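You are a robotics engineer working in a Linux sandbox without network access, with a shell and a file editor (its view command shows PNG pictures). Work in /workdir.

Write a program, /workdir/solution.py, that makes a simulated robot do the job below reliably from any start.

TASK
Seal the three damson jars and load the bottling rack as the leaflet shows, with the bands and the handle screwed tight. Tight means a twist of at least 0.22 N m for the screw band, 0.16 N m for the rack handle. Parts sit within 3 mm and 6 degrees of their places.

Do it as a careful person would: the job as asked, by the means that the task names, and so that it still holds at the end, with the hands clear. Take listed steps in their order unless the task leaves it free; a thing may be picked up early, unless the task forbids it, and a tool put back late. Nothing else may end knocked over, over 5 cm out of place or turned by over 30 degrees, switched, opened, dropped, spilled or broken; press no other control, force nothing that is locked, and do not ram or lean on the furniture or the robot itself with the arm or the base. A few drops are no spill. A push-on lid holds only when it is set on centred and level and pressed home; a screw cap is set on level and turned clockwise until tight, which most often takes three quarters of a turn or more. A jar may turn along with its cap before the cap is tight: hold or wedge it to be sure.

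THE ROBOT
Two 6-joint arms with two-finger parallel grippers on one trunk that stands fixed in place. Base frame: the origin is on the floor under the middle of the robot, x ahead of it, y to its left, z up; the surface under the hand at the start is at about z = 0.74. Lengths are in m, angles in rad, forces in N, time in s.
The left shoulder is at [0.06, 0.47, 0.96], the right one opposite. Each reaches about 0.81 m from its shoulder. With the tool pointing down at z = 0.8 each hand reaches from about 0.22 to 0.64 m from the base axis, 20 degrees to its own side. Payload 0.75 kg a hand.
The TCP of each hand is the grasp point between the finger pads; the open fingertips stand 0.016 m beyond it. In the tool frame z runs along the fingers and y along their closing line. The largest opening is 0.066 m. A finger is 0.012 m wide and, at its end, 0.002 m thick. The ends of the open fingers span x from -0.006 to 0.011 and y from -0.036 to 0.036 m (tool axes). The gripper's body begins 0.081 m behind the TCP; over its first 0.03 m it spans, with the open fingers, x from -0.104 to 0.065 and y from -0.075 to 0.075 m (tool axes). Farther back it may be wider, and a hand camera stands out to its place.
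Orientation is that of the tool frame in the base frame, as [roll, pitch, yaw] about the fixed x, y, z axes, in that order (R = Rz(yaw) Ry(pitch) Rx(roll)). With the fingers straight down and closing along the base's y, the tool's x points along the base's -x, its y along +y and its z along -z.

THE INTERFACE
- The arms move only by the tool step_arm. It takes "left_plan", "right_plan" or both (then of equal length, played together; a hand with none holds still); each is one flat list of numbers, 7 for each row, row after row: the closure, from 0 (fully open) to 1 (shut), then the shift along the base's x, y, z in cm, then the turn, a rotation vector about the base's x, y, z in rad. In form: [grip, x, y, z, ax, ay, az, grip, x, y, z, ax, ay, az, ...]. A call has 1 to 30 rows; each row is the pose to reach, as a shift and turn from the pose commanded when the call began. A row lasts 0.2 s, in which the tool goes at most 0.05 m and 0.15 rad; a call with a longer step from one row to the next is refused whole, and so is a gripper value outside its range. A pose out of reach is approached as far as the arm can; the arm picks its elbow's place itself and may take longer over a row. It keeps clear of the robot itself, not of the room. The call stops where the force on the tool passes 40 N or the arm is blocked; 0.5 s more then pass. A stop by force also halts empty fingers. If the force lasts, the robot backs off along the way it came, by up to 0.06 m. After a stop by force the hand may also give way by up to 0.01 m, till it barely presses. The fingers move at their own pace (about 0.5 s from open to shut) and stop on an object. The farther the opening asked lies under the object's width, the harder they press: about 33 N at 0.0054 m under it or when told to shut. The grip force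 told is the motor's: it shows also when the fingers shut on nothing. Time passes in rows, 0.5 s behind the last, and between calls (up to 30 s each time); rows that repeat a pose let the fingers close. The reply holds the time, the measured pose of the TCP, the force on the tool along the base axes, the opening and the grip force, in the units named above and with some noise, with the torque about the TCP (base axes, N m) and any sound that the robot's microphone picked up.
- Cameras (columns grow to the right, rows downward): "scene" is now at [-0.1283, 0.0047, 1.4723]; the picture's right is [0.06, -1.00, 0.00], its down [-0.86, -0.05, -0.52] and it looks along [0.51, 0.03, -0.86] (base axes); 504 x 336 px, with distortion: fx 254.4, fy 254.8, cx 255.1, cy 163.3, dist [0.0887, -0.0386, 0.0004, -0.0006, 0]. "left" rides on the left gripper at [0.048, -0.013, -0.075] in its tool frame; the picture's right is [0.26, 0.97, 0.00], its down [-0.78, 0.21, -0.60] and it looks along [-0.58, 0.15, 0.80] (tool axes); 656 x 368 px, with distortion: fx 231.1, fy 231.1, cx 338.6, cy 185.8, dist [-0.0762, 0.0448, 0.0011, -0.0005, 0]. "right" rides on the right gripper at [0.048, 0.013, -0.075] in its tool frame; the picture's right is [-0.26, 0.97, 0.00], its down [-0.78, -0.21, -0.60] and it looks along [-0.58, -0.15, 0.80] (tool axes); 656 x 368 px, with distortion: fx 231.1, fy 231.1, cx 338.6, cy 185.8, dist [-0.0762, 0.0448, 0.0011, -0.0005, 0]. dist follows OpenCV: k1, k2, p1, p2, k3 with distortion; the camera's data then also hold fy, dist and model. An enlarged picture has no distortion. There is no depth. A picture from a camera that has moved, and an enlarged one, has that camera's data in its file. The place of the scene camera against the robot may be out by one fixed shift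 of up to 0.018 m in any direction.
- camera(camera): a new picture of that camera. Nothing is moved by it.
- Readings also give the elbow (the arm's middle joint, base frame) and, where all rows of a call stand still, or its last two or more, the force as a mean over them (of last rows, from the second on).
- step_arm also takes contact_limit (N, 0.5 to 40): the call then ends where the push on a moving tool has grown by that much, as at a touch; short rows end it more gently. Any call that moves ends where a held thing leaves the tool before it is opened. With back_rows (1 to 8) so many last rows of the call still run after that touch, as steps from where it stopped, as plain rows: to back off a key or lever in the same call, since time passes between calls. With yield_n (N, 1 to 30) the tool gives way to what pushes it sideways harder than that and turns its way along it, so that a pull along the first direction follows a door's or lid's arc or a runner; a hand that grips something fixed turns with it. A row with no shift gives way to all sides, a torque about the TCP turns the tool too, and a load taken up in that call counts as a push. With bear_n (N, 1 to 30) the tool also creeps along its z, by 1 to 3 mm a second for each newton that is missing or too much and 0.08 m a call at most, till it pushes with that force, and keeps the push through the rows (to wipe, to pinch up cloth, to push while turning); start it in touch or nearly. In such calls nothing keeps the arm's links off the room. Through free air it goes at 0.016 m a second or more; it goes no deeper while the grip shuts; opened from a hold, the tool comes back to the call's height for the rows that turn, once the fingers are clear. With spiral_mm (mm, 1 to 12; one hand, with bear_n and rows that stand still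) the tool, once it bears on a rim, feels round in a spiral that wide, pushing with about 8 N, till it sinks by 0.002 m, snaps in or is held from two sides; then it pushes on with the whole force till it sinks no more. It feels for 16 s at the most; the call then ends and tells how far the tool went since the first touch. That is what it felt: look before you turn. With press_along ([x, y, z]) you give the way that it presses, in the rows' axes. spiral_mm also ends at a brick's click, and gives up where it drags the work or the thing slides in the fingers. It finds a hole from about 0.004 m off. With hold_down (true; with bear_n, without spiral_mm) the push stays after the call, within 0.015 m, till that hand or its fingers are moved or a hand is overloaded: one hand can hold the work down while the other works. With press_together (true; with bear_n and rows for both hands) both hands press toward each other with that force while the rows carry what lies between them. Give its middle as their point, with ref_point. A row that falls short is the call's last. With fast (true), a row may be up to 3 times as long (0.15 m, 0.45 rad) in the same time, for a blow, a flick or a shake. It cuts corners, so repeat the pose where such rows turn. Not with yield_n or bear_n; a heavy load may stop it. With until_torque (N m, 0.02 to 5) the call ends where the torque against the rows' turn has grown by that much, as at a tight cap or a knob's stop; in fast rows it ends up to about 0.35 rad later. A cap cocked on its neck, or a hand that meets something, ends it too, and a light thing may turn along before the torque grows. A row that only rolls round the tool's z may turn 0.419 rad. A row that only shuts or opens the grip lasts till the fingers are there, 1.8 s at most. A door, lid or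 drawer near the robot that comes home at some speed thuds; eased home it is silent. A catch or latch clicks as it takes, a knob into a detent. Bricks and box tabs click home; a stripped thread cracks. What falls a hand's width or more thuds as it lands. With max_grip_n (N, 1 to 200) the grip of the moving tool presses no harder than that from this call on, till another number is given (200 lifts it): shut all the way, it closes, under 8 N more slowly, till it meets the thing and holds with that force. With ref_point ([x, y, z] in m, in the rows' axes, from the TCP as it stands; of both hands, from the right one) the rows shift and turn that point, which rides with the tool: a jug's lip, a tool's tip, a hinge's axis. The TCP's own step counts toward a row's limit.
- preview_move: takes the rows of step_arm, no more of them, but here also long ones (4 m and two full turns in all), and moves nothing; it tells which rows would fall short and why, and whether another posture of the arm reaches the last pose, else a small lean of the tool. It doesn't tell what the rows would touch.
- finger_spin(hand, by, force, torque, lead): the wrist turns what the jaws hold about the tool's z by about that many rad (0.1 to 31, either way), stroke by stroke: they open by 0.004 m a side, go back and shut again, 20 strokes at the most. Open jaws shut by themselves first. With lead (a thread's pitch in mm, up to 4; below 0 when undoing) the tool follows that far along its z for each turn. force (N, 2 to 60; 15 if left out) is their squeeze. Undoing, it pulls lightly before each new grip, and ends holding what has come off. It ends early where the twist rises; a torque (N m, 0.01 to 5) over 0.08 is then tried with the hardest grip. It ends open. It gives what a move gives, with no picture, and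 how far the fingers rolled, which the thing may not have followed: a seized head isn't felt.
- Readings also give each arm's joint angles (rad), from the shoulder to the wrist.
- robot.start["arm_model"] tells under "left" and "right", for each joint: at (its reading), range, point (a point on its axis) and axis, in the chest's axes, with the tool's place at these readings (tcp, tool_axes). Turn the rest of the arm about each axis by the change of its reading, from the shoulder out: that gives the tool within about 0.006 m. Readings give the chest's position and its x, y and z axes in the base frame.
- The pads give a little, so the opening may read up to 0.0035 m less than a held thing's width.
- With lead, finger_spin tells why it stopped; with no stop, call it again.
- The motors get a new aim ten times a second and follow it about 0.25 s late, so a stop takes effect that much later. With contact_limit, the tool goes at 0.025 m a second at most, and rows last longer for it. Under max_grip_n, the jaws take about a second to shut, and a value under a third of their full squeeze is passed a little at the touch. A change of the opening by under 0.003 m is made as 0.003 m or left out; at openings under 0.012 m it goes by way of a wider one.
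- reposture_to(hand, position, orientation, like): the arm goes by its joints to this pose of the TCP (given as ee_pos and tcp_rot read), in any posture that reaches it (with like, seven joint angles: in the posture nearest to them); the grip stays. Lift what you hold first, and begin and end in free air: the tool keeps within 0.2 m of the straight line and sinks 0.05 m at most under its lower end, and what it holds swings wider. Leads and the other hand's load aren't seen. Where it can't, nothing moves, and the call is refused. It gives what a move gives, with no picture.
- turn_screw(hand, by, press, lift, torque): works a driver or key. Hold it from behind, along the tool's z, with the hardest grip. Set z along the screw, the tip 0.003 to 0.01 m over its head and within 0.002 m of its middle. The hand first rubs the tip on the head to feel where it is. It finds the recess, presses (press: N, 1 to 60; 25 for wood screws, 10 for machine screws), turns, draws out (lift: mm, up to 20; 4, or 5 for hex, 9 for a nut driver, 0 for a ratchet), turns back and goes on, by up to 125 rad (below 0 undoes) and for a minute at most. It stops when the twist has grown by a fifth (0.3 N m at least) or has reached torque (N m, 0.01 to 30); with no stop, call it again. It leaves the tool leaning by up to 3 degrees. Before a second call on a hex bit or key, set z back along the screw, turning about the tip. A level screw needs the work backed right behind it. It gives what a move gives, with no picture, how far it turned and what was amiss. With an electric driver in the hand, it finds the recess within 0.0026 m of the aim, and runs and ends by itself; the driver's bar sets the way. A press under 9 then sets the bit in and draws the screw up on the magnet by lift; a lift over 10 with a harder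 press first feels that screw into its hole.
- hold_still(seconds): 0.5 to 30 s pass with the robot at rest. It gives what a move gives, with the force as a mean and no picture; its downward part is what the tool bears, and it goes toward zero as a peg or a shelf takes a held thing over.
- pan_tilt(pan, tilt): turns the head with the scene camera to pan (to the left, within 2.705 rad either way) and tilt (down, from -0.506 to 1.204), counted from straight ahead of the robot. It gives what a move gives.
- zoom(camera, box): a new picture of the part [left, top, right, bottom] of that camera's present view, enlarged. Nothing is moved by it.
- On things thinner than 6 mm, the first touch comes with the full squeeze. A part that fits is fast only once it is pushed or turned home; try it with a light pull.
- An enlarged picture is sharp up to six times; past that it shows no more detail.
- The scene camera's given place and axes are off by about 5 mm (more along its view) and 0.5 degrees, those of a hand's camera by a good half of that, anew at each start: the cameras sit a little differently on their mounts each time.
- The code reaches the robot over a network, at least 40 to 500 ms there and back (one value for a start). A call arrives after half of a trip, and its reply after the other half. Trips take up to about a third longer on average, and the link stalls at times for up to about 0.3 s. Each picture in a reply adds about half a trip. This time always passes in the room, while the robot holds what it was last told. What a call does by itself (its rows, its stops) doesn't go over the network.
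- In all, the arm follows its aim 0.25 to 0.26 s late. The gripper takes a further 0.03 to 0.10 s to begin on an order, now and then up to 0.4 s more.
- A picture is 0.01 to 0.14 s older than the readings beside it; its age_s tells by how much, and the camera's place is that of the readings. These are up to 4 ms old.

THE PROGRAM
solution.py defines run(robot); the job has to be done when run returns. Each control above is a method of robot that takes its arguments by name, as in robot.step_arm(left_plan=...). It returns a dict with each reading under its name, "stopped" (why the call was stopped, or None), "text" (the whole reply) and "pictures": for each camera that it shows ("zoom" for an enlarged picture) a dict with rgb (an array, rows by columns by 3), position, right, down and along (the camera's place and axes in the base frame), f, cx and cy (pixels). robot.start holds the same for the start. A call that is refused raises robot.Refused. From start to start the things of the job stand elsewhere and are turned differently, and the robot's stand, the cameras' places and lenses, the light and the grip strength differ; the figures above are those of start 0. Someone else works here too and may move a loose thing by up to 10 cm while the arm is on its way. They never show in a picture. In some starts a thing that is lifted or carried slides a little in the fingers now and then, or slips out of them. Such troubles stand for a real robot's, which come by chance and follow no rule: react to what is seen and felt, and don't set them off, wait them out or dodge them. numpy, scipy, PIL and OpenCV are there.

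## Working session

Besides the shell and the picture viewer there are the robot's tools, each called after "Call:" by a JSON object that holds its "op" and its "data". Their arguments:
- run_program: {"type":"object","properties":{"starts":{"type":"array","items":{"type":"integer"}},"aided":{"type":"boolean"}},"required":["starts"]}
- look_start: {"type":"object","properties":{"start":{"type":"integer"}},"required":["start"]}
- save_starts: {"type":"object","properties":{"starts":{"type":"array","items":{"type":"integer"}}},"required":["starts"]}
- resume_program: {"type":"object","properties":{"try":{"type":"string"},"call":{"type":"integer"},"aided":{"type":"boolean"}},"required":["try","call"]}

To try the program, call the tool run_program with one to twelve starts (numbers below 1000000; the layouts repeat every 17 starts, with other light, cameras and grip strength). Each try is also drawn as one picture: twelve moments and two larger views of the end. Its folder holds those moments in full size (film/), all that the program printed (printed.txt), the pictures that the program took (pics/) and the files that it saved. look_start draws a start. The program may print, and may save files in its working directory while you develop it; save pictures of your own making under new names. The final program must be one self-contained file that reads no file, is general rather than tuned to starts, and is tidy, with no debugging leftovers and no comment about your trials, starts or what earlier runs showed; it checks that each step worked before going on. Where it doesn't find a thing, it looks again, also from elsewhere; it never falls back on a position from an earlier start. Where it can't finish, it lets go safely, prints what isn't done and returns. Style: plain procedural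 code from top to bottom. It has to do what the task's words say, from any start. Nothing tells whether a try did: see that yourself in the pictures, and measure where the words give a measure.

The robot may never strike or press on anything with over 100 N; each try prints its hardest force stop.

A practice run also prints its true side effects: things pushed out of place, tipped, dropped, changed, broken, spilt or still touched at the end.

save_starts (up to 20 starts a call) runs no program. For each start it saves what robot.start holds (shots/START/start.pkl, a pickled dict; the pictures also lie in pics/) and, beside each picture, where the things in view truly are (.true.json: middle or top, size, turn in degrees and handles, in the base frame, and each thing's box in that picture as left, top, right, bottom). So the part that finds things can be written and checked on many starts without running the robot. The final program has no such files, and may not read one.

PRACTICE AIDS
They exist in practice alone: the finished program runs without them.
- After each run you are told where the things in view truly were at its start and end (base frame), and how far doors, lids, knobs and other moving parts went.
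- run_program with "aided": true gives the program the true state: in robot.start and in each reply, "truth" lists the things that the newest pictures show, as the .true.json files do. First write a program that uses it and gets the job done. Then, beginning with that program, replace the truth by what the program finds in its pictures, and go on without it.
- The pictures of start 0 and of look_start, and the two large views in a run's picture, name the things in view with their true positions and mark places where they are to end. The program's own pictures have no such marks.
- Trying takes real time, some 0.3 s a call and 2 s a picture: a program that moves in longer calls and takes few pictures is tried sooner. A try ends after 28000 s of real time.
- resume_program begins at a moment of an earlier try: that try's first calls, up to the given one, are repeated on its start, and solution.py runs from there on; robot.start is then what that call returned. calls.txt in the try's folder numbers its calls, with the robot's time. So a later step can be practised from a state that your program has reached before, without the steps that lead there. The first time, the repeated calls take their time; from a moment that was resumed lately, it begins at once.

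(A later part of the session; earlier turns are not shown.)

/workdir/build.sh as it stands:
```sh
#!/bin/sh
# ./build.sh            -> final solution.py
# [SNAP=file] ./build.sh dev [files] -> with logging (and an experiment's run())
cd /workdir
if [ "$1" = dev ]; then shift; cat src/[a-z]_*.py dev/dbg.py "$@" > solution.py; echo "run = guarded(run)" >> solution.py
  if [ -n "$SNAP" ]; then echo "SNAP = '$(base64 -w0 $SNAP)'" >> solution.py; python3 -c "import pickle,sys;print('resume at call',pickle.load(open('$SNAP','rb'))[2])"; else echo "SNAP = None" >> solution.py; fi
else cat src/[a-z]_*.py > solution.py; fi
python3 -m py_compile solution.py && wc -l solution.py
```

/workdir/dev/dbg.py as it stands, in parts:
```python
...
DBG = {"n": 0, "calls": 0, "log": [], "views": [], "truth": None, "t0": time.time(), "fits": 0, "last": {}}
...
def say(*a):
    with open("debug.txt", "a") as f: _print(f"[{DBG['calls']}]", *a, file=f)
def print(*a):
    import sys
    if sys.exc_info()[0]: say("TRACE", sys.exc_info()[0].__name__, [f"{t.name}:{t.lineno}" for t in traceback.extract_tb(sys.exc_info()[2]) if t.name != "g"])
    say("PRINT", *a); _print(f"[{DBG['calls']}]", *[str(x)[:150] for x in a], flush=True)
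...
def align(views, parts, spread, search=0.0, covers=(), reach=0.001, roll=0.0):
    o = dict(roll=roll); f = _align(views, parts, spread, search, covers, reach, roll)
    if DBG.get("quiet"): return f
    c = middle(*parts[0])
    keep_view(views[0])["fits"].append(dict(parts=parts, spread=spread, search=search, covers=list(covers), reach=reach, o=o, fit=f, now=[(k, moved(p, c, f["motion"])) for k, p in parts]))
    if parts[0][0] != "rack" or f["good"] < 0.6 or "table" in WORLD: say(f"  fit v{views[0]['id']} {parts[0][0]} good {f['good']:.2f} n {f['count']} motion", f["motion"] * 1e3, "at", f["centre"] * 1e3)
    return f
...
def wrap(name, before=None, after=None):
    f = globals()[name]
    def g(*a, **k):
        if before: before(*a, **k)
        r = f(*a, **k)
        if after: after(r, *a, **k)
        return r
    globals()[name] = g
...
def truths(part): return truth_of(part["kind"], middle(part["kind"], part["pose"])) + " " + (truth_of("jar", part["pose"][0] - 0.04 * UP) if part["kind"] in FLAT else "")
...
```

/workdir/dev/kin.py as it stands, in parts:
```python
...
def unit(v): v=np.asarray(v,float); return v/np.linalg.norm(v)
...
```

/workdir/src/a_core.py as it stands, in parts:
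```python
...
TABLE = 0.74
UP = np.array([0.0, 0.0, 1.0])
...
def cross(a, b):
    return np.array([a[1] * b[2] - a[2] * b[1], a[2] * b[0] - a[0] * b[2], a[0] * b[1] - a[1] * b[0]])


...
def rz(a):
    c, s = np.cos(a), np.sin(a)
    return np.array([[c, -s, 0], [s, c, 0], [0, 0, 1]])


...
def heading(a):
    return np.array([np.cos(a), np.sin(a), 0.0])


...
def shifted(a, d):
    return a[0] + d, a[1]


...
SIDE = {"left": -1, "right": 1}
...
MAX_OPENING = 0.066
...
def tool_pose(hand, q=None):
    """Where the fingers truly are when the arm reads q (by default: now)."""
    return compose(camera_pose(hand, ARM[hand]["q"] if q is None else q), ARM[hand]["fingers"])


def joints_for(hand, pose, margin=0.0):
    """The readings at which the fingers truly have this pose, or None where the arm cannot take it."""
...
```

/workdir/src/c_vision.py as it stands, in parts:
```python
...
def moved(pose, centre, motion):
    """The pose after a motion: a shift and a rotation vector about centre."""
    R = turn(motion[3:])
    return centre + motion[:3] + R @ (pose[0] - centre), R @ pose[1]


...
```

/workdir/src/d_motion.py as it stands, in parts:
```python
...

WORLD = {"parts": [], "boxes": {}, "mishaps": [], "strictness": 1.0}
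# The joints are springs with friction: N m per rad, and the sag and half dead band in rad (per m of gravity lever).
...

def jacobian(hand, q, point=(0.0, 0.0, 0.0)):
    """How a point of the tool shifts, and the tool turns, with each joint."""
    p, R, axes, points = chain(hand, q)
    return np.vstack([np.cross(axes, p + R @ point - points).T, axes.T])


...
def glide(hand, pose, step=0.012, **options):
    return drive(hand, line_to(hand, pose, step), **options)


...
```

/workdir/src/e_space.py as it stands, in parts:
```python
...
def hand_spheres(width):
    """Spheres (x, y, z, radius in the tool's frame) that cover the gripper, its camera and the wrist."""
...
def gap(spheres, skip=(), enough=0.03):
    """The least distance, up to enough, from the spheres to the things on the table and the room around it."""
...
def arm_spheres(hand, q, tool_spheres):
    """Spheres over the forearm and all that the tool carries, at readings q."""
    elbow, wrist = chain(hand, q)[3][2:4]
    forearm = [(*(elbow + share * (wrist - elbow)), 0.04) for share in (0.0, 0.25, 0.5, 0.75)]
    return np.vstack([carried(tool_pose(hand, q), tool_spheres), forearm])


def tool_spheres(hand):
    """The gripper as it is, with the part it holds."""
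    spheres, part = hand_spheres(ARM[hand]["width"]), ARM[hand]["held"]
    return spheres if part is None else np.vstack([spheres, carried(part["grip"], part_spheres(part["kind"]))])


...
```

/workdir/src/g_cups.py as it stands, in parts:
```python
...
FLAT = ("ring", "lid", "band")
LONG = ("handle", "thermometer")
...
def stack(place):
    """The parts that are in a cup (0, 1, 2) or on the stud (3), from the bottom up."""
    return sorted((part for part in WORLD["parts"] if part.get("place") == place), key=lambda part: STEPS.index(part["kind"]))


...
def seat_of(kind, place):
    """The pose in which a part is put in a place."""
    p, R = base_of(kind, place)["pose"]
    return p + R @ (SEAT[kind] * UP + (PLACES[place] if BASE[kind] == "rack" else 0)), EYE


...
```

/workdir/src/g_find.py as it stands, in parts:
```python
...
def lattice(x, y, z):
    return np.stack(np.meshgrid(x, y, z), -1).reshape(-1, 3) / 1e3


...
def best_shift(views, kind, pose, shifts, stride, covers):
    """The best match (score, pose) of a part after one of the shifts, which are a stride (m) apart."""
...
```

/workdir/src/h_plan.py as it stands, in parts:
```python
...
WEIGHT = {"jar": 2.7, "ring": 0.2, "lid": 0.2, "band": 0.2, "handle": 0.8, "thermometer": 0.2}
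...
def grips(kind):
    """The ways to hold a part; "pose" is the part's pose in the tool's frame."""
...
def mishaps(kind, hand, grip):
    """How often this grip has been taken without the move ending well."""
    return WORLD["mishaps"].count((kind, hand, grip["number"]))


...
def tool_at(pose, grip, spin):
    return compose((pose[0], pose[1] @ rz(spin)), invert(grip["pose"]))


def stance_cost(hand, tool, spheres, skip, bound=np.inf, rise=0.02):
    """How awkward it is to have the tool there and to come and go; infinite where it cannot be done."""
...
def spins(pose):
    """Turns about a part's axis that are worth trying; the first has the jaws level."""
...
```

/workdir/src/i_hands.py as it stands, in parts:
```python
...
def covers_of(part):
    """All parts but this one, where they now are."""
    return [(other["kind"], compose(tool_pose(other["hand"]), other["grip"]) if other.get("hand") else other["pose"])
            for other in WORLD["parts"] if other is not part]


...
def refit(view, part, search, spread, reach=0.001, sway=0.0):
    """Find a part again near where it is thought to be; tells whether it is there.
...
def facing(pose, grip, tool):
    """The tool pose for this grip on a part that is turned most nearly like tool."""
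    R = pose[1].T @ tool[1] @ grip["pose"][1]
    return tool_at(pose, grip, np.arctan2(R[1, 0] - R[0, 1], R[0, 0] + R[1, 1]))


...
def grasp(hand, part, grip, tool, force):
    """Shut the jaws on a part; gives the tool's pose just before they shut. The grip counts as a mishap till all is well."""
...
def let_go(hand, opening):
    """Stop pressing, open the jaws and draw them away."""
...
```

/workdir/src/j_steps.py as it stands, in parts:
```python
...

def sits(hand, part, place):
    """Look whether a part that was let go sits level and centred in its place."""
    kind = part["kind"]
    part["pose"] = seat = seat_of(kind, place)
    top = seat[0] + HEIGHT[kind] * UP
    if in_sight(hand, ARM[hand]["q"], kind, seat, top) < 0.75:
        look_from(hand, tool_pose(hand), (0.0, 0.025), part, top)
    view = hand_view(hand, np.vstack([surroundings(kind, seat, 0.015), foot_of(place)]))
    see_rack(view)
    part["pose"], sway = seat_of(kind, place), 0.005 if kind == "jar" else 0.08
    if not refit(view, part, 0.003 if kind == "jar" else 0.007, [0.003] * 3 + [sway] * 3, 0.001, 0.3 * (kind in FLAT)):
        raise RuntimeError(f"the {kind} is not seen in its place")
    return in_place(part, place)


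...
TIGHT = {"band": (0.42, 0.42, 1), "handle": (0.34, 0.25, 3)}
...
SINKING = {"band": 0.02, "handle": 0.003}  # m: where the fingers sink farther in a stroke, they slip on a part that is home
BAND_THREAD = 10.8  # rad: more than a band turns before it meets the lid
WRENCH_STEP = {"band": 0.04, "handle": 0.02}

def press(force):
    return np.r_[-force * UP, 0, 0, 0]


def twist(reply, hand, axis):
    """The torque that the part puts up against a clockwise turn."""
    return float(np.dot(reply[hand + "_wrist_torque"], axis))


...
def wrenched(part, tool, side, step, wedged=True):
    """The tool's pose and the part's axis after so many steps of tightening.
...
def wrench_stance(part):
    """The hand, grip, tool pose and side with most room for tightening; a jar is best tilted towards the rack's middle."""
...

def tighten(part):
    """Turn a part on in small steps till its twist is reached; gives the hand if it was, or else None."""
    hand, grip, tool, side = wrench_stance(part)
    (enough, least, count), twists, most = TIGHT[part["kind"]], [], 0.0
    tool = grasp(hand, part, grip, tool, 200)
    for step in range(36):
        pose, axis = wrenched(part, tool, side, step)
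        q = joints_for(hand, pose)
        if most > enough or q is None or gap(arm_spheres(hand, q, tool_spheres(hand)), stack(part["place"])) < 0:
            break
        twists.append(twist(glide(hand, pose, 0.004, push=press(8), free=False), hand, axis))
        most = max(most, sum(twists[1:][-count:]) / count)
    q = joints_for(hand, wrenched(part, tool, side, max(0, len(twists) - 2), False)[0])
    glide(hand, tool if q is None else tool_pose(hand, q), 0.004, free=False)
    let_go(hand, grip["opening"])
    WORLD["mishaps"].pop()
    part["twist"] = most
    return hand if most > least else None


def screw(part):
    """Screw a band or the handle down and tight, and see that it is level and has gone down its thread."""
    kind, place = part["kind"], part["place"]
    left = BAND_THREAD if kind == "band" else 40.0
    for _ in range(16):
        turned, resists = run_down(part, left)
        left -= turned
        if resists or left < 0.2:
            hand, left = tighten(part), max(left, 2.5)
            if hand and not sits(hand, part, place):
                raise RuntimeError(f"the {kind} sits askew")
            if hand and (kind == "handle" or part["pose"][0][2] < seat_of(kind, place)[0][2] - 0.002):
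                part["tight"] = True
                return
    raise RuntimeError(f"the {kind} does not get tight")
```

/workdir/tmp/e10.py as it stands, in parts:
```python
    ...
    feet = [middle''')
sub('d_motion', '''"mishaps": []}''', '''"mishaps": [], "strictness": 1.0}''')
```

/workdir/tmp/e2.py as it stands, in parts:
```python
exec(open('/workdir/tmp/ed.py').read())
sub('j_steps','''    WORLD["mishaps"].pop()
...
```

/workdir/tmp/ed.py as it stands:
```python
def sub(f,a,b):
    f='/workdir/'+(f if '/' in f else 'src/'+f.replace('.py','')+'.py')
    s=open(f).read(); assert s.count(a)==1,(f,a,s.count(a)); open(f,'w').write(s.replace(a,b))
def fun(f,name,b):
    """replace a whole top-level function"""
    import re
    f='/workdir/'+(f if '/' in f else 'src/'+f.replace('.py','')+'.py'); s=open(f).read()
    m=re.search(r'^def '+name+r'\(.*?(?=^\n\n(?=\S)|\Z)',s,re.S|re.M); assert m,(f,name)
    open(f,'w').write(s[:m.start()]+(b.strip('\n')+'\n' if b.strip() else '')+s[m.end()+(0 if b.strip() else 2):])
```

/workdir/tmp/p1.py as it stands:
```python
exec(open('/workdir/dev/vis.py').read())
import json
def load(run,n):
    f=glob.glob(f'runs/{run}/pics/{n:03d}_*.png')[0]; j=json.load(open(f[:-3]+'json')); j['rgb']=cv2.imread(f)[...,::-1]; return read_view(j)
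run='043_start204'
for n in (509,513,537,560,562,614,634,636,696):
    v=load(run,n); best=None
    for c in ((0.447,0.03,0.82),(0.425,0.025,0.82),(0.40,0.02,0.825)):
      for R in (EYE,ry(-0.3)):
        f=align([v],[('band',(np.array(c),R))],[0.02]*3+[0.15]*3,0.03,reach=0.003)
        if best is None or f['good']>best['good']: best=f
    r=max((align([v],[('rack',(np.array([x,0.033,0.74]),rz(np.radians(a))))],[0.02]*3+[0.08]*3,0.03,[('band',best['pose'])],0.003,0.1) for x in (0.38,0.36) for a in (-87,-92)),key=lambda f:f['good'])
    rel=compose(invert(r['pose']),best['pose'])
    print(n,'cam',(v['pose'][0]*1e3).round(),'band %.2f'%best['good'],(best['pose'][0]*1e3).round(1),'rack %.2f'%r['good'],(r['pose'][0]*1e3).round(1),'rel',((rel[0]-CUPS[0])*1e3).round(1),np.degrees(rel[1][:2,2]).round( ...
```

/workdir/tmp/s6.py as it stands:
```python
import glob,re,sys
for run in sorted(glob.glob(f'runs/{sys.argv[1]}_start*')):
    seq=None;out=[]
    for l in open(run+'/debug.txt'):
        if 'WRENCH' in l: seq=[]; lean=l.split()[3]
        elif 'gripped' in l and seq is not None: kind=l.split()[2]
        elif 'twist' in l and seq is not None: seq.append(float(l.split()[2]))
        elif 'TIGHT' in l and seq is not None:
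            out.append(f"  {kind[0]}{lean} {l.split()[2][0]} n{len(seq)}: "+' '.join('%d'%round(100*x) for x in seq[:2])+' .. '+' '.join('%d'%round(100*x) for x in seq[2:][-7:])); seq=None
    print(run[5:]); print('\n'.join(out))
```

```bash
cd /workdir && cat > tmp/s12.py <<'E'
import glob,re,sys,numpy as np
# per band: band-on-jar turn in each stroke (of the hand's turn), then in each tightening
for run in sorted(sum([glob.glob(f'runs/{r}_start*') for r in sys.argv[1:]],[])):
    kind=None; seq=[]; out=[]; cur=[]; prev=None; wr=False
    for l in open(run+'/debug.txt'):
        if 'WRENCH' in l: wr=True
        if 'gripped' in l: kind=l.split()[2]; seq=[]
        elif 'twist' in l and kind=='band':
            d={k:float(y) for k,a,y,t in re.findall(r'(\w+):\[(.*?)\] y(\S+) t(\S+)',l)}
            if 'band' in d and 'jar' in d: seq.append((d['jar']-d['band'],d['band']))
        elif (' RAN ' in l or 'TIGHT' in l) and kind=='band' and seq:
            rel=[s[0] for s in seq]; steps=(np.diff(([prev] if prev is not None else [rel[0]-30])+rel)+180)%360-180; prev=rel[-1]
            if 'RAN' in l: cur.append((steps.sum(),f"{steps.sum():.0f}/{l.split()[2]}{'!' if 'True' in l else ''}"))
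            else:
                cur.append((steps.sum(),f"T{steps.sum():.0f}"))
                if 'None' not in l: out.append(' '.join(c[1] for c in cur)+' =%.0f'%sum(c[0] for c in cur)); cur=[]; prev=None
    print(run[-3:],' | '.join(out))
E
python3 tmp/s12.py 040 041 042
```

```text
170 186/330 221/300 T74 1/150 T3 =485 | 270/330 198/300 T7 =475 | 298/330 158/300 T4 =460
172 273/330 194/300 T7 =474 | 259/330 205/300 T4 =468 | 276/330 178/300 T7 =461
173 101/105 100/105 93/105 103/105 57/105 1/105 T7 =462 | 146/150 132/150 138/150 53/158 T5 =474 | 224/330 236/300 T7 =467
174 281/330 186/300 T9 =476 | 235/330 231/300 T4 =470 | 319/330 146/300 T4 =469
176 163/172 168/172 139/172 -1/120 T6 =475 | 161/330 189/300 T83 41/150 T7 =481 | 251/330 203/300 T6 =460
182 285/330 183/300 T5 =473 | 217/330 233/300 T7 =457 | 238/330 236/300 T13 =487
183 269/330 190/300 T9 =468 | 296/338 173/292 T7 =476 | 265/338 212/292 T5 =482
184 94/112 105/112 99/112 94/112 63/112 0/60 T9 =464 | 172/172 170/172 123/172 1/120 T9 =475 | 290/330 172/300 T7 =469
188 91/97 104/105 104/105 103/105 69/105 1/105 T8 =480 | 306/330 146/300 T7 =459 | 249/330 218/300 T4 =471
192 277/330 189/300 T7 =473 | 299/330 174/300 T7 =480 | 309/330 147/300 T5 =461
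194 124/165 146/158 50/150 93/142 T67 =480 | 229/330 238/300 T4 =471 | 270/330 200/300 T4 =474
195 267/330 200/300 T6 =473 | 221/338 209/292 T45 =475 | 297/330 180/300 T8 =485
197 276/330 189/300 T5 =470 | 286/330 171/300 T10 =467 | 263/330 191/300 T7 =461
198 263/330 200/300 T8 =471 | 256/330 201/300 T5 =462 | 279/338 175/292 T7 =461
202 228/330 222/300 T9 =459 | 266/330 187/300 T5 =458 | 250/330 222/300 T5 =477
203 226/330 197/300 T54 =477 | 297/338 169/292 T4 =470 | 271/330 187/300 T8 =466
187 243/330 224/300 T5 =472 | 298/330 166/300 T5 =469 | 299/330 153/300 T4 =456
189 256/330 197/300 T6 =459 | 248/330 214/300 T6 =468 | 231/330 212/300 T38 =481
190 93/97 98/97 102/105 101/105 55/105 1/105 T6 =456 | 72/142 137/142 155/158 100/158 1/30 T6 =471 | 310/330 140/300 T6 =456
191 259/330 201/300 T5 =465 | 218/330 240/300 T20 =478 | 270/330 203/300 T4 =477
193 162/172 163/172 128/172 0/120 T4 =457 | 249/330 191/300 T34 =474 | 268/330 190/300 T6 =464
196 64/75 72/75 71/75 67/75 65/75 73/75 55/75 0/75 0/30 T6 =473 | 303/330 165/300 T4 =472 | 321/338 133/292 T4 =458
199 257/330 196/300 T7 =460 | 226/330 209/300 T38 =473 | 226/330 201/300 T32 =459
200 267/330 212/300 T6 =485 | 281/330 181/292 T6 =468 | 295/330 182/300 T5 =482
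```

```bash
cd /workdir && cat > tmp/s13.py <<'E'
import pickle,numpy as np
rows=pickle.load(open('tmp/wedge.pkl','rb'))
m=np.array([(o[:,4]-78*np.sin(np.radians(o[:,1]))).max() for *_,o in rows]); print('overshoot',np.sort(m)[-12:].round(1),np.median(m).round(1))
m=np.array([o[:,4].max() for *_,o in rows]); print('shift',np.sort(m)[-12:].round(1))
E
python3 tmp/s13.py; grep -n "tighten\|sits\|centre_ring\|run_down\|wrench_stance" dev/dbg.py | cut -c1-330; ls dev; cat tmp/ed.py
```

```text
overshoot [0.6 0.6 0.6 0.7 0.8 1.1 1.2 1.4 1.4 1.6 1.6 2.2] -0.6
shift [18.8 19.  19.1 19.4 19.4 19.4 19.7 20.5 20.7 21.4 21.6 22.4]
122:wrap("sits", None, lambda r, hand, part, place: say("SITS", r, part["kind"], (part["pose"][0] - seat_of(part["kind"], place)[0]) * 1e3, "tilt %.1f" % np.degrees(angle(part["pose"][1][:, 2], UP)), truths(part)))
125:wrap("wrench_stance", None, lambda r, part: say("WRENCH", r[0], round(np.degrees(r[1]["lean"])), "toward %.2f" % (r[3] * rz(-0.3) @ r[2][1][:, 1] @ ((WORLD["rack"]["pose"][0] - part["pose"][0]) * [1, 1, 0]) / 0.0662)))
129:wrap("run_down", None, lambda r, part, most: say("RAN", round(np.degrees(r[0])), r[1]))
130:wrap("tighten", None, lambda r, part: say("TIGHT", r))
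132:wrap("centre_ring", lambda *a: (mark(), say("CENTRE RING")))
data.py
dbg.py
drill.py
e0.py
fit0.py
kin.py
resume.py
t1.py
t10.py
t11.py
t2.py
t3.py
t4.py
t5.py
t6.py
t7.py
t8.py
t9.py
vis.py
x.py
def sub(f,a,b):
    f='/workdir/'+(f if '/' in f else 'src/'+f.replace('.py','')+'.py')
    s=open(f).read(); assert s.count(a)==1,(f,a,s.count(a)); open(f,'w').write(s.replace(a,b))
def fun(f,name,b):
    """replace a whole top-level function"""
    import re
    f='/workdir/'+(f if '/' in f else 'src/'+f.replace('.py','')+'.py'); s=open(f).read()
    m=re.search(r'^def '+name+r'\(.*?(?=^\n\n(?=\S)|\Z)',s,re.S|re.M); assert m,(f,name)
    open(f,'w').write(s[:m.start()]+(b.strip('\n')+'\n' if b.strip() else '')+s[m.end()+(0 if b.strip() else 2):])
```

```bash
cd /workdir && cat > tmp/e3.py <<'E'
exec(open('/workdir/tmp/ed.py').read())
sub('d_motion','"mishaps": [], "strictness"','"mishaps": [], "wrenched": set(), "strictness"')
sub('j_steps','''def sits(hand, part, place):''','''def see_leaning(view, band, place):
    """Find a band that leans far over to one side of its seat; tells whether it is found."""
    seat, shifts = seat_of("band", place), lattice(*3 * [np.linspace(-8, 8, 9)])
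    poses = [moved(seat, seat[0] - 0.07 * UP, np.r_[0.006 * UP, 0.38 * heading(a)]) for a in np.arange(24) * np.pi / 12]
    matches = [best_shift([view], "band", pose, shifts, 0.002, covers_of(band)) for pose in poses]
    band["pose"] = max(matches, key=lambda match: match[0])[1]
    return refit(view, band, 0.004, [0.003] * 3 + [0.08] * 3, 0.001, 0.15)


def sits(hand, part, place):''')
sub('j_steps','''    if not refit(view, part, 0.003 if kind == "jar" else 0.007, [0.003] * 3 + [sway] * 3, 0.001, 0.3 * (kind in FLAT)):
        raise''','''    seen = refit(view, part, 0.003 if kind == "jar" else 0.007, [0.003] * 3 + [sway] * 3, 0.001, 0.3 * (kind in FLAT))
    if not (seen or kind == "band" and see_leaning(view, part, place)):
        raise''')
fun('j_steps','accept','''def straighten(band, place):
    """Take a jar that has stuck leaning in its cup by its band, raise it off the rim and stand it up; gives the hand."""
    seat, skip, choices = seat_of("band", place), [band] + stack(place), []
    for hand, grip, spin in itertools.product(SIDE, grips("band"), spins(band["pose"])):
        tool = tool_at(band["pose"], grip, spin)
        cost = sum(stance_cost(hand, pose, hand_spheres(MAX_OPENING), skip) for pose in (tool, facing(seat, grip, tool)))
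        choices.append((cost + 2 * abs(grip["lean"]) + mishaps("band", hand, grip), hand, grip, tool))
    cost, hand, grip, tool = min(choices, key=lambda choice: choice[0])
    if cost == np.inf:
        raise RuntimeError("the leaning jar cannot be taken")
    tool = grasp(hand, band, grip, tool, 200)
    upright, lean = facing(seat, grip, tool), band["pose"][1][:, 2] * [1, 1, 0]
    for pose, offset in ((tool, 0.012 * UP), (upright, 0.008 * UP + 0.006 * lean), (upright, -0.005 * UP)):
        glide(hand, shifted(pose, offset), 0.003, push=press(-WEIGHT["jar"]), free=False)
    let_go(hand, grip["opening"])
    WORLD["mishaps"].pop()
    return hand


def accept(hand, part, place):
    """Note a part as done if it sits in its place, or can be made to."""
    mend = centre_ring if part["kind"] == "ring" else straighten if (part["kind"], place) in WORLD["wrenched"] else None
    for attempt in range(5 if mend else 1):
        hand = mend(part, place) if attempt else hand
        if sits(hand, part, place):
            part.update(place=place, done=True)
            return True
    return False
''')
sub('j_steps','''def press(force):
    return np.r_[-force * UP, 0, 0, 0]


''','')
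sub('d_motion','''def jacobian(hand, q,''','''def press(force):
    """The push (force and torque) of a tool that presses down with this force."""
    return np.r_[-force * UP, 0, 0, 0]


def jacobian(hand, q,''')
sub('j_steps','''BAND_THREAD = 10.8  # rad: more than a band turns before it meets the lid''','''BAND_THREAD = 14.0  # rad: more than a band is turned before it meets the lid, while its jar turns along now and then''')
fun('j_steps','tighten','''def tighten(part):
    """Turn a part on in small steps till its twist is reached; gives the hand, and whether it was.

    Where the hand is carried farther over than it was sent, the jar is coming out of its wedge, and the try ends.
    """
    hand, grip, tool, side = wrench_stance(part)
    (enough, least, count), twists, most = TIGHT[part["kind"]], [], 0.0
    tool = grasp(hand, part, grip, tool, 200)
    if part["kind"] == "band":
        WORLD["wrenched"].add(("band", part["place"]))
    for step in range(36):
        pose, axis = wrenched(part, tool, side, step)
        q = joints_for(hand, pose)
        if most > enough or q is None or gap(arm_spheres(hand, q, tool_spheres(hand)), stack(part["place"])) < 0:
            break
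        twists.append(twist(glide(hand, pose, 0.004, push=press(8), free=False), hand, axis))
        if (tool_pose(hand)[0] - pose[0]) @ unit(axis * [1, 1, 0]) > 0.0035:
            break
        most = max(most, sum(twists[1:][-count:]) / count)
    q = joints_for(hand, wrenched(part, tool, side, max(0, len(twists) - 2), False)[0])
    glide(hand, tool if q is None else tool_pose(hand, q), 0.004, free=False)
    let_go(hand, grip["opening"])
    WORLD["mishaps"].pop()
    part["twist"] = most
    return hand, most > least
''')
sub('j_steps','''            hand, left = tighten(part), max(left, 2.5)
            if hand and not sits(hand, part, place):
                raise RuntimeError(f"the {kind} sits askew")
            if hand and (''','''            (hand, tight), left = tighten(part), max(left, 2.5)
            if not accept(hand, part, place):
                raise RuntimeError(f"the {kind} sits askew")
            if tight and (''')
sub('dev/dbg.py','''say("TIGHT", r))''','''say("TIGHT", r[0] if r[1] else None))
wrap("straighten", lambda band, place: say("STRAIGHTEN", place, (band["pose"][0] - seat_of("band", place)[0]) * 1e3, np.degrees(band["pose"][1][:, 2]), truths(band)), lambda r, band, place: say("STRAIGHTENED", r))''')
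E
python3 tmp/e3.py && sed -n 62,140p dev/dbg.py | grep -n "def wrap\|def truths\|def truth_of\|def guarded" -A6 | cut -c1-220; cat dev/drill.py | head -30 | cut -c1-160
cat > tmp/p2.py <<'E'
exec(open('/workdir/tmp/p1.py').read().split("for n in")[0])
import time
v=load(run,696)
r=align([v],[('rack',(np.array([0.3694,0.0315,0.7358]),rz(np.radians(-91))))],[0.02]*3+[0.08]*3,0.01,[],0.003,0.1)
WORLD['rack']=rack=dict(kind='rack',pose=r['pose'],done=True); WORLD['parts']=[rack]
for k in ('jar','ring','lid'): WORLD['parts'].append(dict(kind=k,pose=seat_of(k,0),place=0,done=True))
b=dict(kind='band',pose=seat_of('band',0)); WORLD['parts'].append(b)
print(refit(v,b,0.007,[0.003]*3+[0.08]*3,0.001,0.3)); t=time.time()
print(see_leaning(v,b,0),(b['pose'][0]-seat_of('band',0)[0])*1e3,np.degrees(b['pose'][1][:,2]),time.time()-t)
E
python3 tmp/p2.py
```

```text
2:def guarded(f):
3-    def run(robot):
4-        try: f(robot)
5-        except Exception as e: print("CRASH", repr(e), [f"{t.name}:{t.lineno}" for t in traceback.extract_tb(e.__traceback__)[-5:]])
6-        finish()
7-    return run
8-
--
43:def wrap(name, before=None, after=None):
44-    f = globals()[name]
45-    def g(*a, **k):
46-        if before: before(*a, **k)
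47-        r = f(*a, **k)
48-        if after: after(r, *a, **k)
49-        return r
--
52:def truth_of(kind, p):
53-    T = [t for t in DBG.get("truth_now") or [] if NAMES.get(t["name"]) == kind and norm(np.array(t["centre"]) - p) < 0.06]
54-    t = min(T, key=lambda t: norm(np.array(t["centre"]) - p)) if T else None
55-    return f"{kind}:{(np.array(t['centre']) * 1e3).round().astype(int).tolist()} y{t['yaw']:.0f} t{t['tilt']}" if t else ""
56:def truths(part): return truth_of(part["kind"], middle(part["kind"], part["pose"])) + " " + (truth_of("jar", part["pose"][0] - 0.04 * UP) if part["kind"] in FLAT else "")
57-wrap("next_move", mark, lambda r, kind: say("PLAN", show(r[0]), r[1][0], "lean", round(np.degrees(grips(r[0]["kind"])[r[1][1]]["lean"])), "w", grips(r[0]["kind"])[r[1][1]]["width"], "->", r[2] if isinstance(r[2], int)
58-wrap("grasp", None, lambda r, hand, part, grip, tool, force: say("gripped", show(part), "width", ARM[hand]["width"], "force", DBG["last"][hand + "_grasp_force"], "off", (r[0] + r[1] @ grip["pad"] - compose(facing(part
59-wrap("height_over", None, lambda r, hand, seat: say("  over", (compose(tool_pose(hand), ARM[hand]["held"]["grip"])[0] - seat[0]) * 1e3))
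60-wrap("settle", None, lambda r, hand, pose, point, slack, *a: slack[0] < 0.001 and say("  settled %.1f" % r, (compose(tool_pose(hand), (point, EYE))[0] - compose(pose, (point, EYE))[0]) * 1e3))
61-wrap("sits", None, lambda r, hand, part, place: say("SITS", r, part["kind"], (part["pose"][0] - seat_of(part["kind"], place)[0]) * 1e3, "tilt %.1f" % np.degrees(angle(part["pose"][1][:, 2], UP)), truths(part)))
62-wrap("twist", None, lambda r, reply, hand, axis: say("  twist %.2f" % r, "roll lag %.0f" % ((ARM[hand]["aim"] - ARM[hand]["q"])[5] * 1e3), "z %.1f" % (tool_pose(hand)[0][2] * 1e3), "w", ARM[hand]["width"], *[truth_of(
_accept = accept
def accept(hand, part, place):
    ok = _accept(hand, part, place); k = part["kind"]
    if ok and min(abs(WORLD["robot"].start["right_ee_pos"][0] - x) for x in (0.352, 0.3385)) < 0.0004 and k not in DBG.setdefault("drilled", []):
        DBG["drilled"].append(k); forget(part)
        for other in loose(k): forget(other)
        raise RuntimeError("DRILL " + k)
    return ok
False
True [-27.24  -3.16   1.15] [-23.2   -3.05  52.3 ] 0.35997772216796875
```

```bash
cd /workdir && cat > dev/drill2.py <<'E'
_tighten2 = tighten
def tighten(part):
    done = DBG.setdefault("drilled", [])
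    if part["kind"] != "band" or part["place"] in done: return _tighten2(part)
    done.append(part["place"]); mode = len(done)
    hand, grip, tool, side = wrench_stance(part)
    tool = grasp(hand, part, grip, tool, 200); WORLD["wrenched"].add(("band", part["place"]))
    pivot = np.r_[part["pose"][0][:2], TABLE + 0.015]; hinge = side * unit(cross(UP, rz(-0.3) @ tool[1][:, 1])); n = 0
    for step, (tilt, rise) in enumerate([(9, 3.6), (12, 5), (14, 7), (16, 9), (18, 10), (20, 10), (22, 10), (24, 9), (25, 8)]):
        pose = moved(moved(tool, pivot, np.r_[0, 0, 0, -step * 0.01 * UP]), pivot, np.r_[rise / 1e3 * UP, np.radians(tilt) * hinge])
        if joints_for(hand, pose) is None: break
        twist(glide(hand, pose, 0.004, push=press(2 if tilt < 23 else 6), free=False), hand, UP)
    say("DRILL", mode)
    if mode == 2: twist(glide(hand, tool, 0.004, free=False), hand, UP)
    let_go(hand, grip["opening"]); WORLD["mishaps"].pop()
    if mode == 1: raise RuntimeError("DRILL")
    return hand, False
_load2 = load
def load(kind):
    if kind not in LONG: _load2(kind)
E
./build.sh dev dev/drill2.py
```

```text
2620 solution.py
```

Call:
{"op": "run_program", "data": {"starts": [0,1,3,4,8,14], "aided": true}}

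```text
start 0: the program ran to its end; ended at 2258 s after 1285 calls; force stops 0; side effects: none; picture: runs/044_start0/film.png
truly, at the start (base frame, m): bottling rack middle [0.381, 0.033, 0.757], turned -87.0 degrees; damson jar middle [0.3, 0.225, 0.786], turned -71.0 degrees; rubber ring middle [0.44, -0.219, 0.759], turned -88.0 degrees; glass lid middle [0.327, -0.197, 0.745], turned 22.0 degrees; damson jar middle [0.549, -0.091, 0.786], turned -30.0 degrees; rubber ring middle [0.444, -0.304, 0.759], turned -88.0 degrees; glass lid middle [0.308, -0.326, 0.745], turned -113.0 degrees; damson jar middle [0.463, 0.206, 0.786], turned 41.0 degrees; rubber ring middle [0.446, -0.389, 0.759], turned -88.0 degrees; glass lid middle [0.637, -0.36, 0.745], turned 142.0 degrees; bottling thermometer middle [0.285, -0.191, 0.757], turned 74.0 degrees; screw band middle [0.449, 0.353, 0.751], turned -97.0 degrees; screw band middle [0.578, 0.275, 0.751], turned 77.0 degrees; screw band middle [0.578, 0.089, 0.751], turned -175.0 degrees; rack handle middle [0.362, -0.271, 0.756], turned 177.0 degrees; ring rest middle [0.443, -0.304, 0.749], turned -88.0 degrees
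truly, at the end (base frame, m): bottling rack middle [0.377, 0.027, 0.757], turned -82.0 degrees; damson jar middle [0.338, 0.079, 0.79], turned 157.0 degrees; rubber ring middle [0.351, -0.033, 0.829], turned 100.0 degrees; glass lid middle [0.441, 0.036, 0.836], turned -140.0 degrees; damson jar middle [0.352, -0.033, 0.79], turned -156.0 degrees; rubber ring middle [0.338, 0.08, 0.829], turned 74.0 degrees; glass lid middle [0.351, -0.033, 0.836], turned -18.0 degrees; damson jar middle [0.442, 0.036, 0.79], turned 0.0 degrees; rubber ring middle [0.442, 0.036, 0.829], turned 138.0 degrees; glass lid middle [0.338, 0.08, 0.836], turned 41.0 degrees; bottling thermometer middle [0.472, -0.117, 0.752], turned -92.0 degrees; screw band middle [0.338, 0.079, 0.831], turned 42.0 degrees; screw band middle [0.352, -0.033, 0.831], turned 168.0 degrees; screw band middle [0.442, 0.036, 0.831], turned -12.0 degrees; rack handle middle [0.362, -0.271, 0.756], turned 177.0 degrees; ring rest middle [0.442, -0.304, 0.749], turned -88.0 degrees
[495] Trying again: DRILL.
[519] Trying again: the band is not where it was.
[827] Trying again: the band does not go into its place.
[1282] The rack is loaded. Twists felt (N m): band 0.46, band 0.43, band 0.43.
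[1285] done jjjBBlllrrrB t 2258.3 real 2571 cpu 223 pictures 165

start 1: the program ran to its end; ended at 2613 s after 1203 calls; force stops 0; side effects: none; picture: runs/044_start1/film.png
truly, at the start (base frame, m): bottling rack middle [0.444, -0.022, 0.757], turned -94.0 degrees; damson jar middle [0.405, 0.176, 0.786], turned -22.0 degrees; rubber ring middle [0.461, -0.271, 0.759], turned -80.0 degrees; glass lid middle [0.365, -0.521, 0.745], turned 113.0 degrees; damson jar middle [0.618, -0.049, 0.786], turned 34.0 degrees; rubber ring middle [0.475, -0.355, 0.759], turned -81.0 degrees; glass lid middle [0.32, -0.217, 0.745], turned 130.0 degrees; damson jar middle [0.504, 0.227, 0.786], turned -133.0 degrees; rubber ring middle [0.491, -0.437, 0.759], turned -77.0 degrees; glass lid middle [0.326, -0.366, 0.745], turned 92.0 degrees; bottling thermometer middle [0.374, -0.378, 0.752], turned -57.0 degrees; screw band middle [0.301, 0.446, 0.751], turned -70.0 degrees; screw band middle [0.374, 0.282, 0.751], turned 77.0 degrees; screw band middle [0.606, 0.241, 0.751], turned 137.0 degrees; rack handle middle [0.57, -0.43, 0.756], turned 35.0 degrees; ring rest middle [0.475, -0.355, 0.749], turned -80.0 degrees
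truly, at the end (base frame, m): bottling rack middle [0.44, -0.025, 0.757], turned -94.0 degrees; damson jar middle [0.506, -0.03, 0.79], turned 146.0 degrees; glass lid middle [0.411, 0.035, 0.836], turned 135.0 degrees; damson jar middle [0.402, -0.079, 0.79], turned -100.0 degrees; glass lid middle [0.403, -0.08, 0.836], turned -126.0 degrees; damson jar middle [0.411, 0.035, 0.79], turned 57.0 degrees; glass lid middle [0.505, -0.03, 0.836], turned 122.0 degrees; bottling thermometer middle [0.365, -0.278, 0.752], turned -142.0 degrees; screw band middle [0.411, 0.035, 0.831], turned -141.0 degrees; screw band middle [0.506, -0.03, 0.831], turned 120.0 degrees; screw band middle [0.402, -0.079, 0.831], turned -178.0 degrees; rack handle middle [0.57, -0.43, 0.756], turned 35.0 degrees; ring rest middle [0.475, -0.355, 0.749], turned -80.0 degrees; peg block middle [0.575, -0.287, 0.775], turned -80.0 degrees
[666] Trying again: DRILL.
[1201] The rack is loaded. Twists felt (N m): band 0.51, band 0.43, band 0.47.
[1203] done jjjBBBlllrrr t 2613.2 real 2609 cpu 185 pictures 163

start 3: the program ran to its end; ended at 2121 s after 1146 calls; force stops 0; side effects: none; picture: runs/044_start3/film.png
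truly, at the start (base frame, m): bottling rack middle [0.497, 0.093, 0.757], turned -91.0 degrees; damson jar middle [0.426, 0.261, 0.786], turned 64.0 degrees; rubber ring middle [0.499, -0.113, 0.759], turned -81.0 degrees; glass lid middle [0.414, -0.112, 0.745], turned -163.0 degrees; damson jar middle [0.616, 0.269, 0.786], turned 88.0 degrees; rubber ring middle [0.513, -0.197, 0.759], turned -81.0 degrees; glass lid middle [0.371, -0.207, 0.745], turned 165.0 degrees; damson jar middle [0.541, 0.559, 0.786], turned -156.0 degrees; rubber ring middle [0.525, -0.283, 0.759], turned -86.0 degrees; glass lid middle [0.359, -0.293, 0.745], turned -27.0 degrees; bottling thermometer middle [0.556, 0.085, 0.793], turned -138.0 degrees; screw band middle [0.394, 0.515, 0.751], turned 92.0 degrees; screw band middle [0.696, 0.484, 0.751], turned 11.0 degrees; screw band middle [0.373, 0.393, 0.751], turned -65.0 degrees; rack handle middle [0.438, -0.334, 0.756], turned 19.0 degrees; ring rest middle [0.513, -0.197, 0.749], turned -81.0 degrees
truly, at the end (base frame, m): bottling rack middle [0.488, 0.093, 0.757], turned -86.0 degrees; damson jar middle [0.451, 0.148, 0.79], turned -74.0 degrees; glass lid middle [0.553, 0.099, 0.836], turned 134.0 degrees; damson jar middle [0.552, 0.098, 0.79], turned -7.0 degrees; glass lid middle [0.45, 0.148, 0.836], turned 41.0 degrees; damson jar middle [0.459, 0.035, 0.79], turned 38.0 degrees; glass lid middle [0.459, 0.035, 0.836], turned -75.0 degrees; bottling thermometer middle [0.497, 0.409, 0.762], turned 137.0 degrees; screw band middle [0.451, 0.148, 0.831], turned 142.0 degrees; screw band middle [0.459, 0.035, 0.831], turned 64.0 degrees; screw band middle [0.552, 0.098, 0.831], turned -165.0 degrees; rack handle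 middle [0.438, -0.334, 0.756], turned 19.0 degrees
[618] Trying again: DRILL.
[1144] The rack is loaded. Twists felt (N m): band 0.44, band 0.53, band 0.54.
[1146] done jjjBBBlllrrr t 2120.7 real 2336 cpu 184 pictures 165

start 4: the program ran to its end; ended at 2071 s after 1149 calls; force stops 0; side effects: none; picture: runs/044_start4/film.png
truly, at the start (base frame, m): bottling rack middle [0.309, 0.125, 0.757], turned -89.0 degrees; damson jar middle [0.234, 0.395, 0.786], turned -18.0 degrees; rubber ring middle [0.357, -0.051, 0.759], turned -92.0 degrees; glass lid middle [0.467, 0.032, 0.745], turned -79.0 degrees; damson jar middle [0.535, 0.279, 0.786], turned -166.0 degrees; rubber ring middle [0.354, -0.136, 0.759], turned -92.0 degrees; glass lid middle [0.26, -0.182, 0.745], turned 77.0 degrees; damson jar middle [0.502, 0.438, 0.786], turned 82.0 degrees; rubber ring middle [0.351, -0.221, 0.759], turned -92.0 degrees; glass lid middle [0.342, -0.349, 0.745], turned 8.0 degrees; bottling thermometer middle [0.513, 0.081, 0.753], turned 36.0 degrees; screw band middle [0.423, 0.336, 0.751], turned 137.0 degrees; screw band middle [0.357, 0.501, 0.751], turned -81.0 degrees; screw band middle [0.315, 0.623, 0.751], turned 89.0 degrees; rack handle middle [0.325, -0.165, 0.764], turned 34.0 degrees; ring rest middle [0.354, -0.136, 0.749], turned -92.0 degrees
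truly, at the end (base frame, m): bottling rack middle [0.309, 0.135, 0.757], turned -88.0 degrees; damson jar middle [0.274, 0.19, 0.79], turned -115.0 degrees; rubber ring middle [0.374, 0.138, 0.829], turned -151.0 degrees; glass lid middle [0.274, 0.19, 0.836], turned 107.0 degrees; damson jar middle [0.278, 0.077, 0.79], turned -3.0 degrees; rubber ring middle [0.278, 0.077, 0.829], turned 73.0 degrees; glass lid middle [0.278, 0.077, 0.836], turned -177.0 degrees; damson jar middle [0.374, 0.138, 0.79], turned -50.0 degrees; rubber ring middle [0.274, 0.19, 0.829], turned -55.0 degrees; glass lid middle [0.374, 0.138, 0.836], turned 69.0 degrees; bottling thermometer middle [0.513, 0.081, 0.753], turned 36.0 degrees; screw band middle [0.374, 0.138, 0.831], turned -96.0 degrees; screw band middle [0.274, 0.19, 0.831], turned -43.0 degrees; screw band middle [0.278, 0.077, 0.831], turned 107.0 degrees; rack handle middle [0.278, 0.433, 0.756], turned -179.0 degrees
[103] Trying again: the jar is not where it was.
[639] Trying again: DRILL.
[1147] The rack is loaded. Twists felt (N m): band 0.49, band 0.45, band 0.59.
[1149] done jjBBBlllrrrj t 2070.9 real 2349 cpu 217 pictures 156

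start 8: the program ran to its end; ended at 2554 s after 1065 calls; force stops 0; side effects: none; picture: runs/044_start8/film.png
truly, at the start (base frame, m): bottling rack middle [0.373, -0.029, 0.757], turned -96.0 degrees; damson jar middle [0.578, 0.202, 0.786], turned 71.0 degrees; rubber ring middle [0.509, -0.22, 0.759], turned -90.0 degrees; glass lid middle [0.386, -0.336, 0.745], turned 178.0 degrees; damson jar middle [0.371, 0.208, 0.786], turned -15.0 degrees; rubber ring middle [0.509, -0.305, 0.759], turned -90.0 degrees; glass lid middle [0.284, -0.206, 0.745], turned -162.0 degrees; damson jar middle [0.644, 0.058, 0.786], turned 86.0 degrees; rubber ring middle [0.51, -0.39, 0.759], turned -90.0 degrees; glass lid middle [0.704, -0.369, 0.745], turned -108.0 degrees; bottling thermometer middle [0.382, -0.315, 0.758], turned 20.0 degrees; screw band middle [0.337, 0.332, 0.751], turned 166.0 degrees; screw band middle [0.516, 0.328, 0.751], turned -114.0 degrees; screw band middle [0.48, 0.23, 0.751], turned -50.0 degrees; rack handle middle [0.536, 0.087, 0.756], turned -109.0 degrees; ring rest middle [0.509, -0.305, 0.749], turned -90.0 degrees
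truly, at the end (base frame, m): bottling rack middle [0.378, -0.026, 0.757], turned -94.0 degrees; damson jar middle [0.339, -0.081, 0.79], turned -144.0 degrees; rubber ring middle [0.442, -0.031, 0.829], turned 18.0 degrees; glass lid middle [0.349, 0.034, 0.836], turned 137.0 degrees; damson jar middle [0.349, 0.034, 0.79], turned 126.0 degrees; rubber ring middle [0.349, 0.034, 0.829], turned 97.0 degrees; glass lid middle [0.339, -0.081, 0.836], turned 40.0 degrees; damson jar middle [0.442, -0.031, 0.79], turned 172.0 degrees; rubber ring middle [0.339, -0.081, 0.829], turned 98.0 degrees; glass lid middle [0.442, -0.031, 0.836], turned 39.0 degrees; bottling thermometer middle [0.369, -0.211, 0.752], turned 63.0 degrees; screw band middle [0.442, -0.031, 0.831], turned 38.0 degrees; screw band middle [0.339, -0.081, 0.831], turned -138.0 degrees; screw band middle [0.349, 0.034, 0.831], turned -22.0 degrees; rack handle middle [0.536, 0.087, 0.756], turned -109.0 degrees; ring rest middle [0.509, -0.305, 0.749], turned -90.0 degrees
[138] Trying again: the jar is not where it was.
[563] Trying again: DRILL.
[585] Trying again: the band is not where it was.
[1062] The rack is loaded. Twists felt (N m): band 0.46, band 0.50, band 0.42.
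[1065] done jjBBlllrrrjB t 2553.3 real 2625 cpu 236 pictures 156

start 14: the program ran to its end; ended at 1708 s after 1000 calls; force stops 0; side effects: none; picture: runs/044_start14/film.png
truly, at the start (base frame, m): bottling rack middle [0.466, 0.039, 0.757], turned -83.0 degrees; damson jar middle [0.312, 0.31, 0.786], turned -163.0 degrees; rubber ring middle [0.511, -0.185, 0.767], turned -85.0 degrees; glass lid middle [0.322, -0.19, 0.745], turned -115.0 degrees; damson jar middle [0.632, 0.32, 0.786], turned 24.0 degrees; rubber ring middle [0.462, -0.274, 0.759], turned -93.0 degrees; glass lid middle [0.575, -0.37, 0.745], turned 40.0 degrees; damson jar middle [0.462, 0.231, 0.786], turned 89.0 degrees; rubber ring middle [0.458, -0.359, 0.759], turned -93.0 degrees; glass lid middle [0.337, -0.322, 0.745], turned -119.0 degrees; bottling thermometer middle [0.533, -0.189, 0.789], turned 29.0 degrees; screw band middle [0.504, 0.53, 0.751], turned -128.0 degrees; screw band middle [0.398, 0.427, 0.751], turned -173.0 degrees; screw band middle [0.648, 0.063, 0.751], turned 153.0 degrees; rack handle middle [0.316, -0.296, 0.756], turned -69.0 degrees; ring rest middle [0.462, -0.274, 0.749], turned -93.0 degrees
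truly, at the end (base frame, m): bottling rack middle [0.464, 0.037, 0.757], turned -82.0 degrees; damson jar middle [0.44, -0.025, 0.79], turned -3.0 degrees; rubber ring middle [0.529, 0.046, 0.829], turned 162.0 degrees; glass lid middle [0.423, 0.087, 0.836], turned -166.0 degrees; damson jar middle [0.53, 0.047, 0.79], turned -5.0 degrees; glass lid middle [0.44, -0.024, 0.836], turned -29.0 degrees; damson jar middle [0.422, 0.087, 0.79], turned -111.0 degrees; glass lid middle [0.53, 0.048, 0.836], turned 153.0 degrees; bottling thermometer middle [0.535, -0.188, 0.789], turned 27.0 degrees; screw band middle [0.422, 0.087, 0.831], turned -168.0 degrees; screw band middle [0.44, -0.025, 0.831], turned 172.0 degrees; screw band middle [0.664, 0.007, 0.751], turned 154.0 degrees; rack handle middle [0.356, -0.194, 0.756], turned 7.0 degrees; ring rest middle [0.462, -0.274, 0.749], turned -93.0 degrees
[349] Trying again: the band is not where it was.
[518] Trying again: DRILL.
[540] Trying again: the band is not where it was.
[885] Trying again: the band cannot be reached.
[904] Trying again: the band cannot be reached.
[920] Trying again: the band cannot be reached.
[936] Trying again: the band cannot be reached.
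[952] Trying again: the band cannot be reached.
[968] Trying again: the band cannot be reached.
[984] Trying again: the band cannot be reached.
[1000] Giving up: the band cannot be reached. Not done: band, handle, thermometer.
[1000] done jjjBlllrrrB t None real 1779 cpu 208 pictures 142
```

```bash
cd /workdir; for s in 0 1 3 4 8 14; do echo "== $s"; grep "DRILL [0-9]\|STRAIGHTEN \|SITS.*band" runs/044_start$s/debug.txt | sed 's/  */ /g;s/\[ /[/g' | awk '/DRILL/{printf "\n D%s:",$3;next} /STRAIGHTEN/{printf " STR";next} {split($0,a,"tilt"); split(a[2],b," "); printf " %s(%s)",$3,b[1]}'; echo; done | grep -v '^$'; python3 tmp/s12.py 044; python3 tmp/s6.py 044 | grep -c "^  b"; python3 tmp/s6.py 044 | awk '/^  b/{printf "%s ",$3}'
```

```text
== 0
 True(0.2)
 D1: False(20.5) STR True(0.1) True(0.3) True(0.6)
 D2: False(0.2) STR True(0.6) True(0.3) True(0.1)
 D3: False(20.8) STR True(0.4) True(0.5)
== 1
 True(0.3)
 D1: True(0.3) True(0.7)
 D2: True(0.2) True(0.1) True(0.4)
 D3: False(21.4) STR True(1.0) True(0.4)
== 3
 True(0.1)
 D1: True(0.3) True(0.3)
 D2: True(0.8) True(0.4) True(0.2)
 D3: False(15.9) STR True(0.6) True(0.4)
== 4
 True(0.6)
 D1: True(0.4) True(0.7)
 D2: True(0.7) True(0.5) True(0.4)
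 D3: False(23.2) STR True(0.6) True(0.5)
== 8
 True(0.1)
 D1: False(22.5) STR True(0.0) True(0.5) True(0.7)
 D2: True(0.7) True(0.6) True(0.2)
 D3: False(18.4) STR True(0.6) True(0.8)
== 14
 True(0.2)
 D1: False(22.0) STR True(0.2) True(0.1) True(1.2)
 D2: True(0.4) True(0.3)
rt0 195/330 271/330 1/150 2/330 0/330 1/150 T5 =475 | 290/330 176/330 0/150 0/150 T9 =475 | 261/330 201/330 0/150 4/150 T4 =470
rt1 88/97 95/97 95/105 102/105 73/105 1/105 0/105 1/82 -1/97 0/105 0/105 0/105 0/105 1/105 0/105 0/82 T8 =463 | 210/330 258/330 0/150 0/150 T6 =474 | 202/330 250/330 14/150 3/150 T6 =475
t14 154/172 154/172 161/180 0/180 1/120 3/105 0/97 1/105 -1/127 0/127 1/127 -1/127 T5 =478 | 268/330 189/330 2/150 -1/150 T6 =464
rt3 86/97 91/97 99/105 101/105 76/105 2/105 1/105 0/82 2/120 0/120 0/120 0/120 0/120 1/120 -1/90 T4 =462 | 142/158 146/158 157/165 23/165 1/172 3/165 T1 =473 | 222/330 193/330 53/150 3/150 T4 =475
rt4 237/330 229/330 2/150 -1/330 0/330 0/150 T8 =475 | 226/330 227/330 0/150 2/150 T4 =459 | 244/330 229/330 0/150 2/150 T5 =480
rt8 250/338 201/240! 5/338 0/338 0/150 T4 =460 | 243/330 214/330 2/150 3/150 T3 =465 | 319/330 134/330 1/150 0/150 T5 =459
17
n8: n15: n15: n15: n13: n12: n8: n14: n6: n9: n14: n11: n7: n10: n11: n20: n15: 
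```

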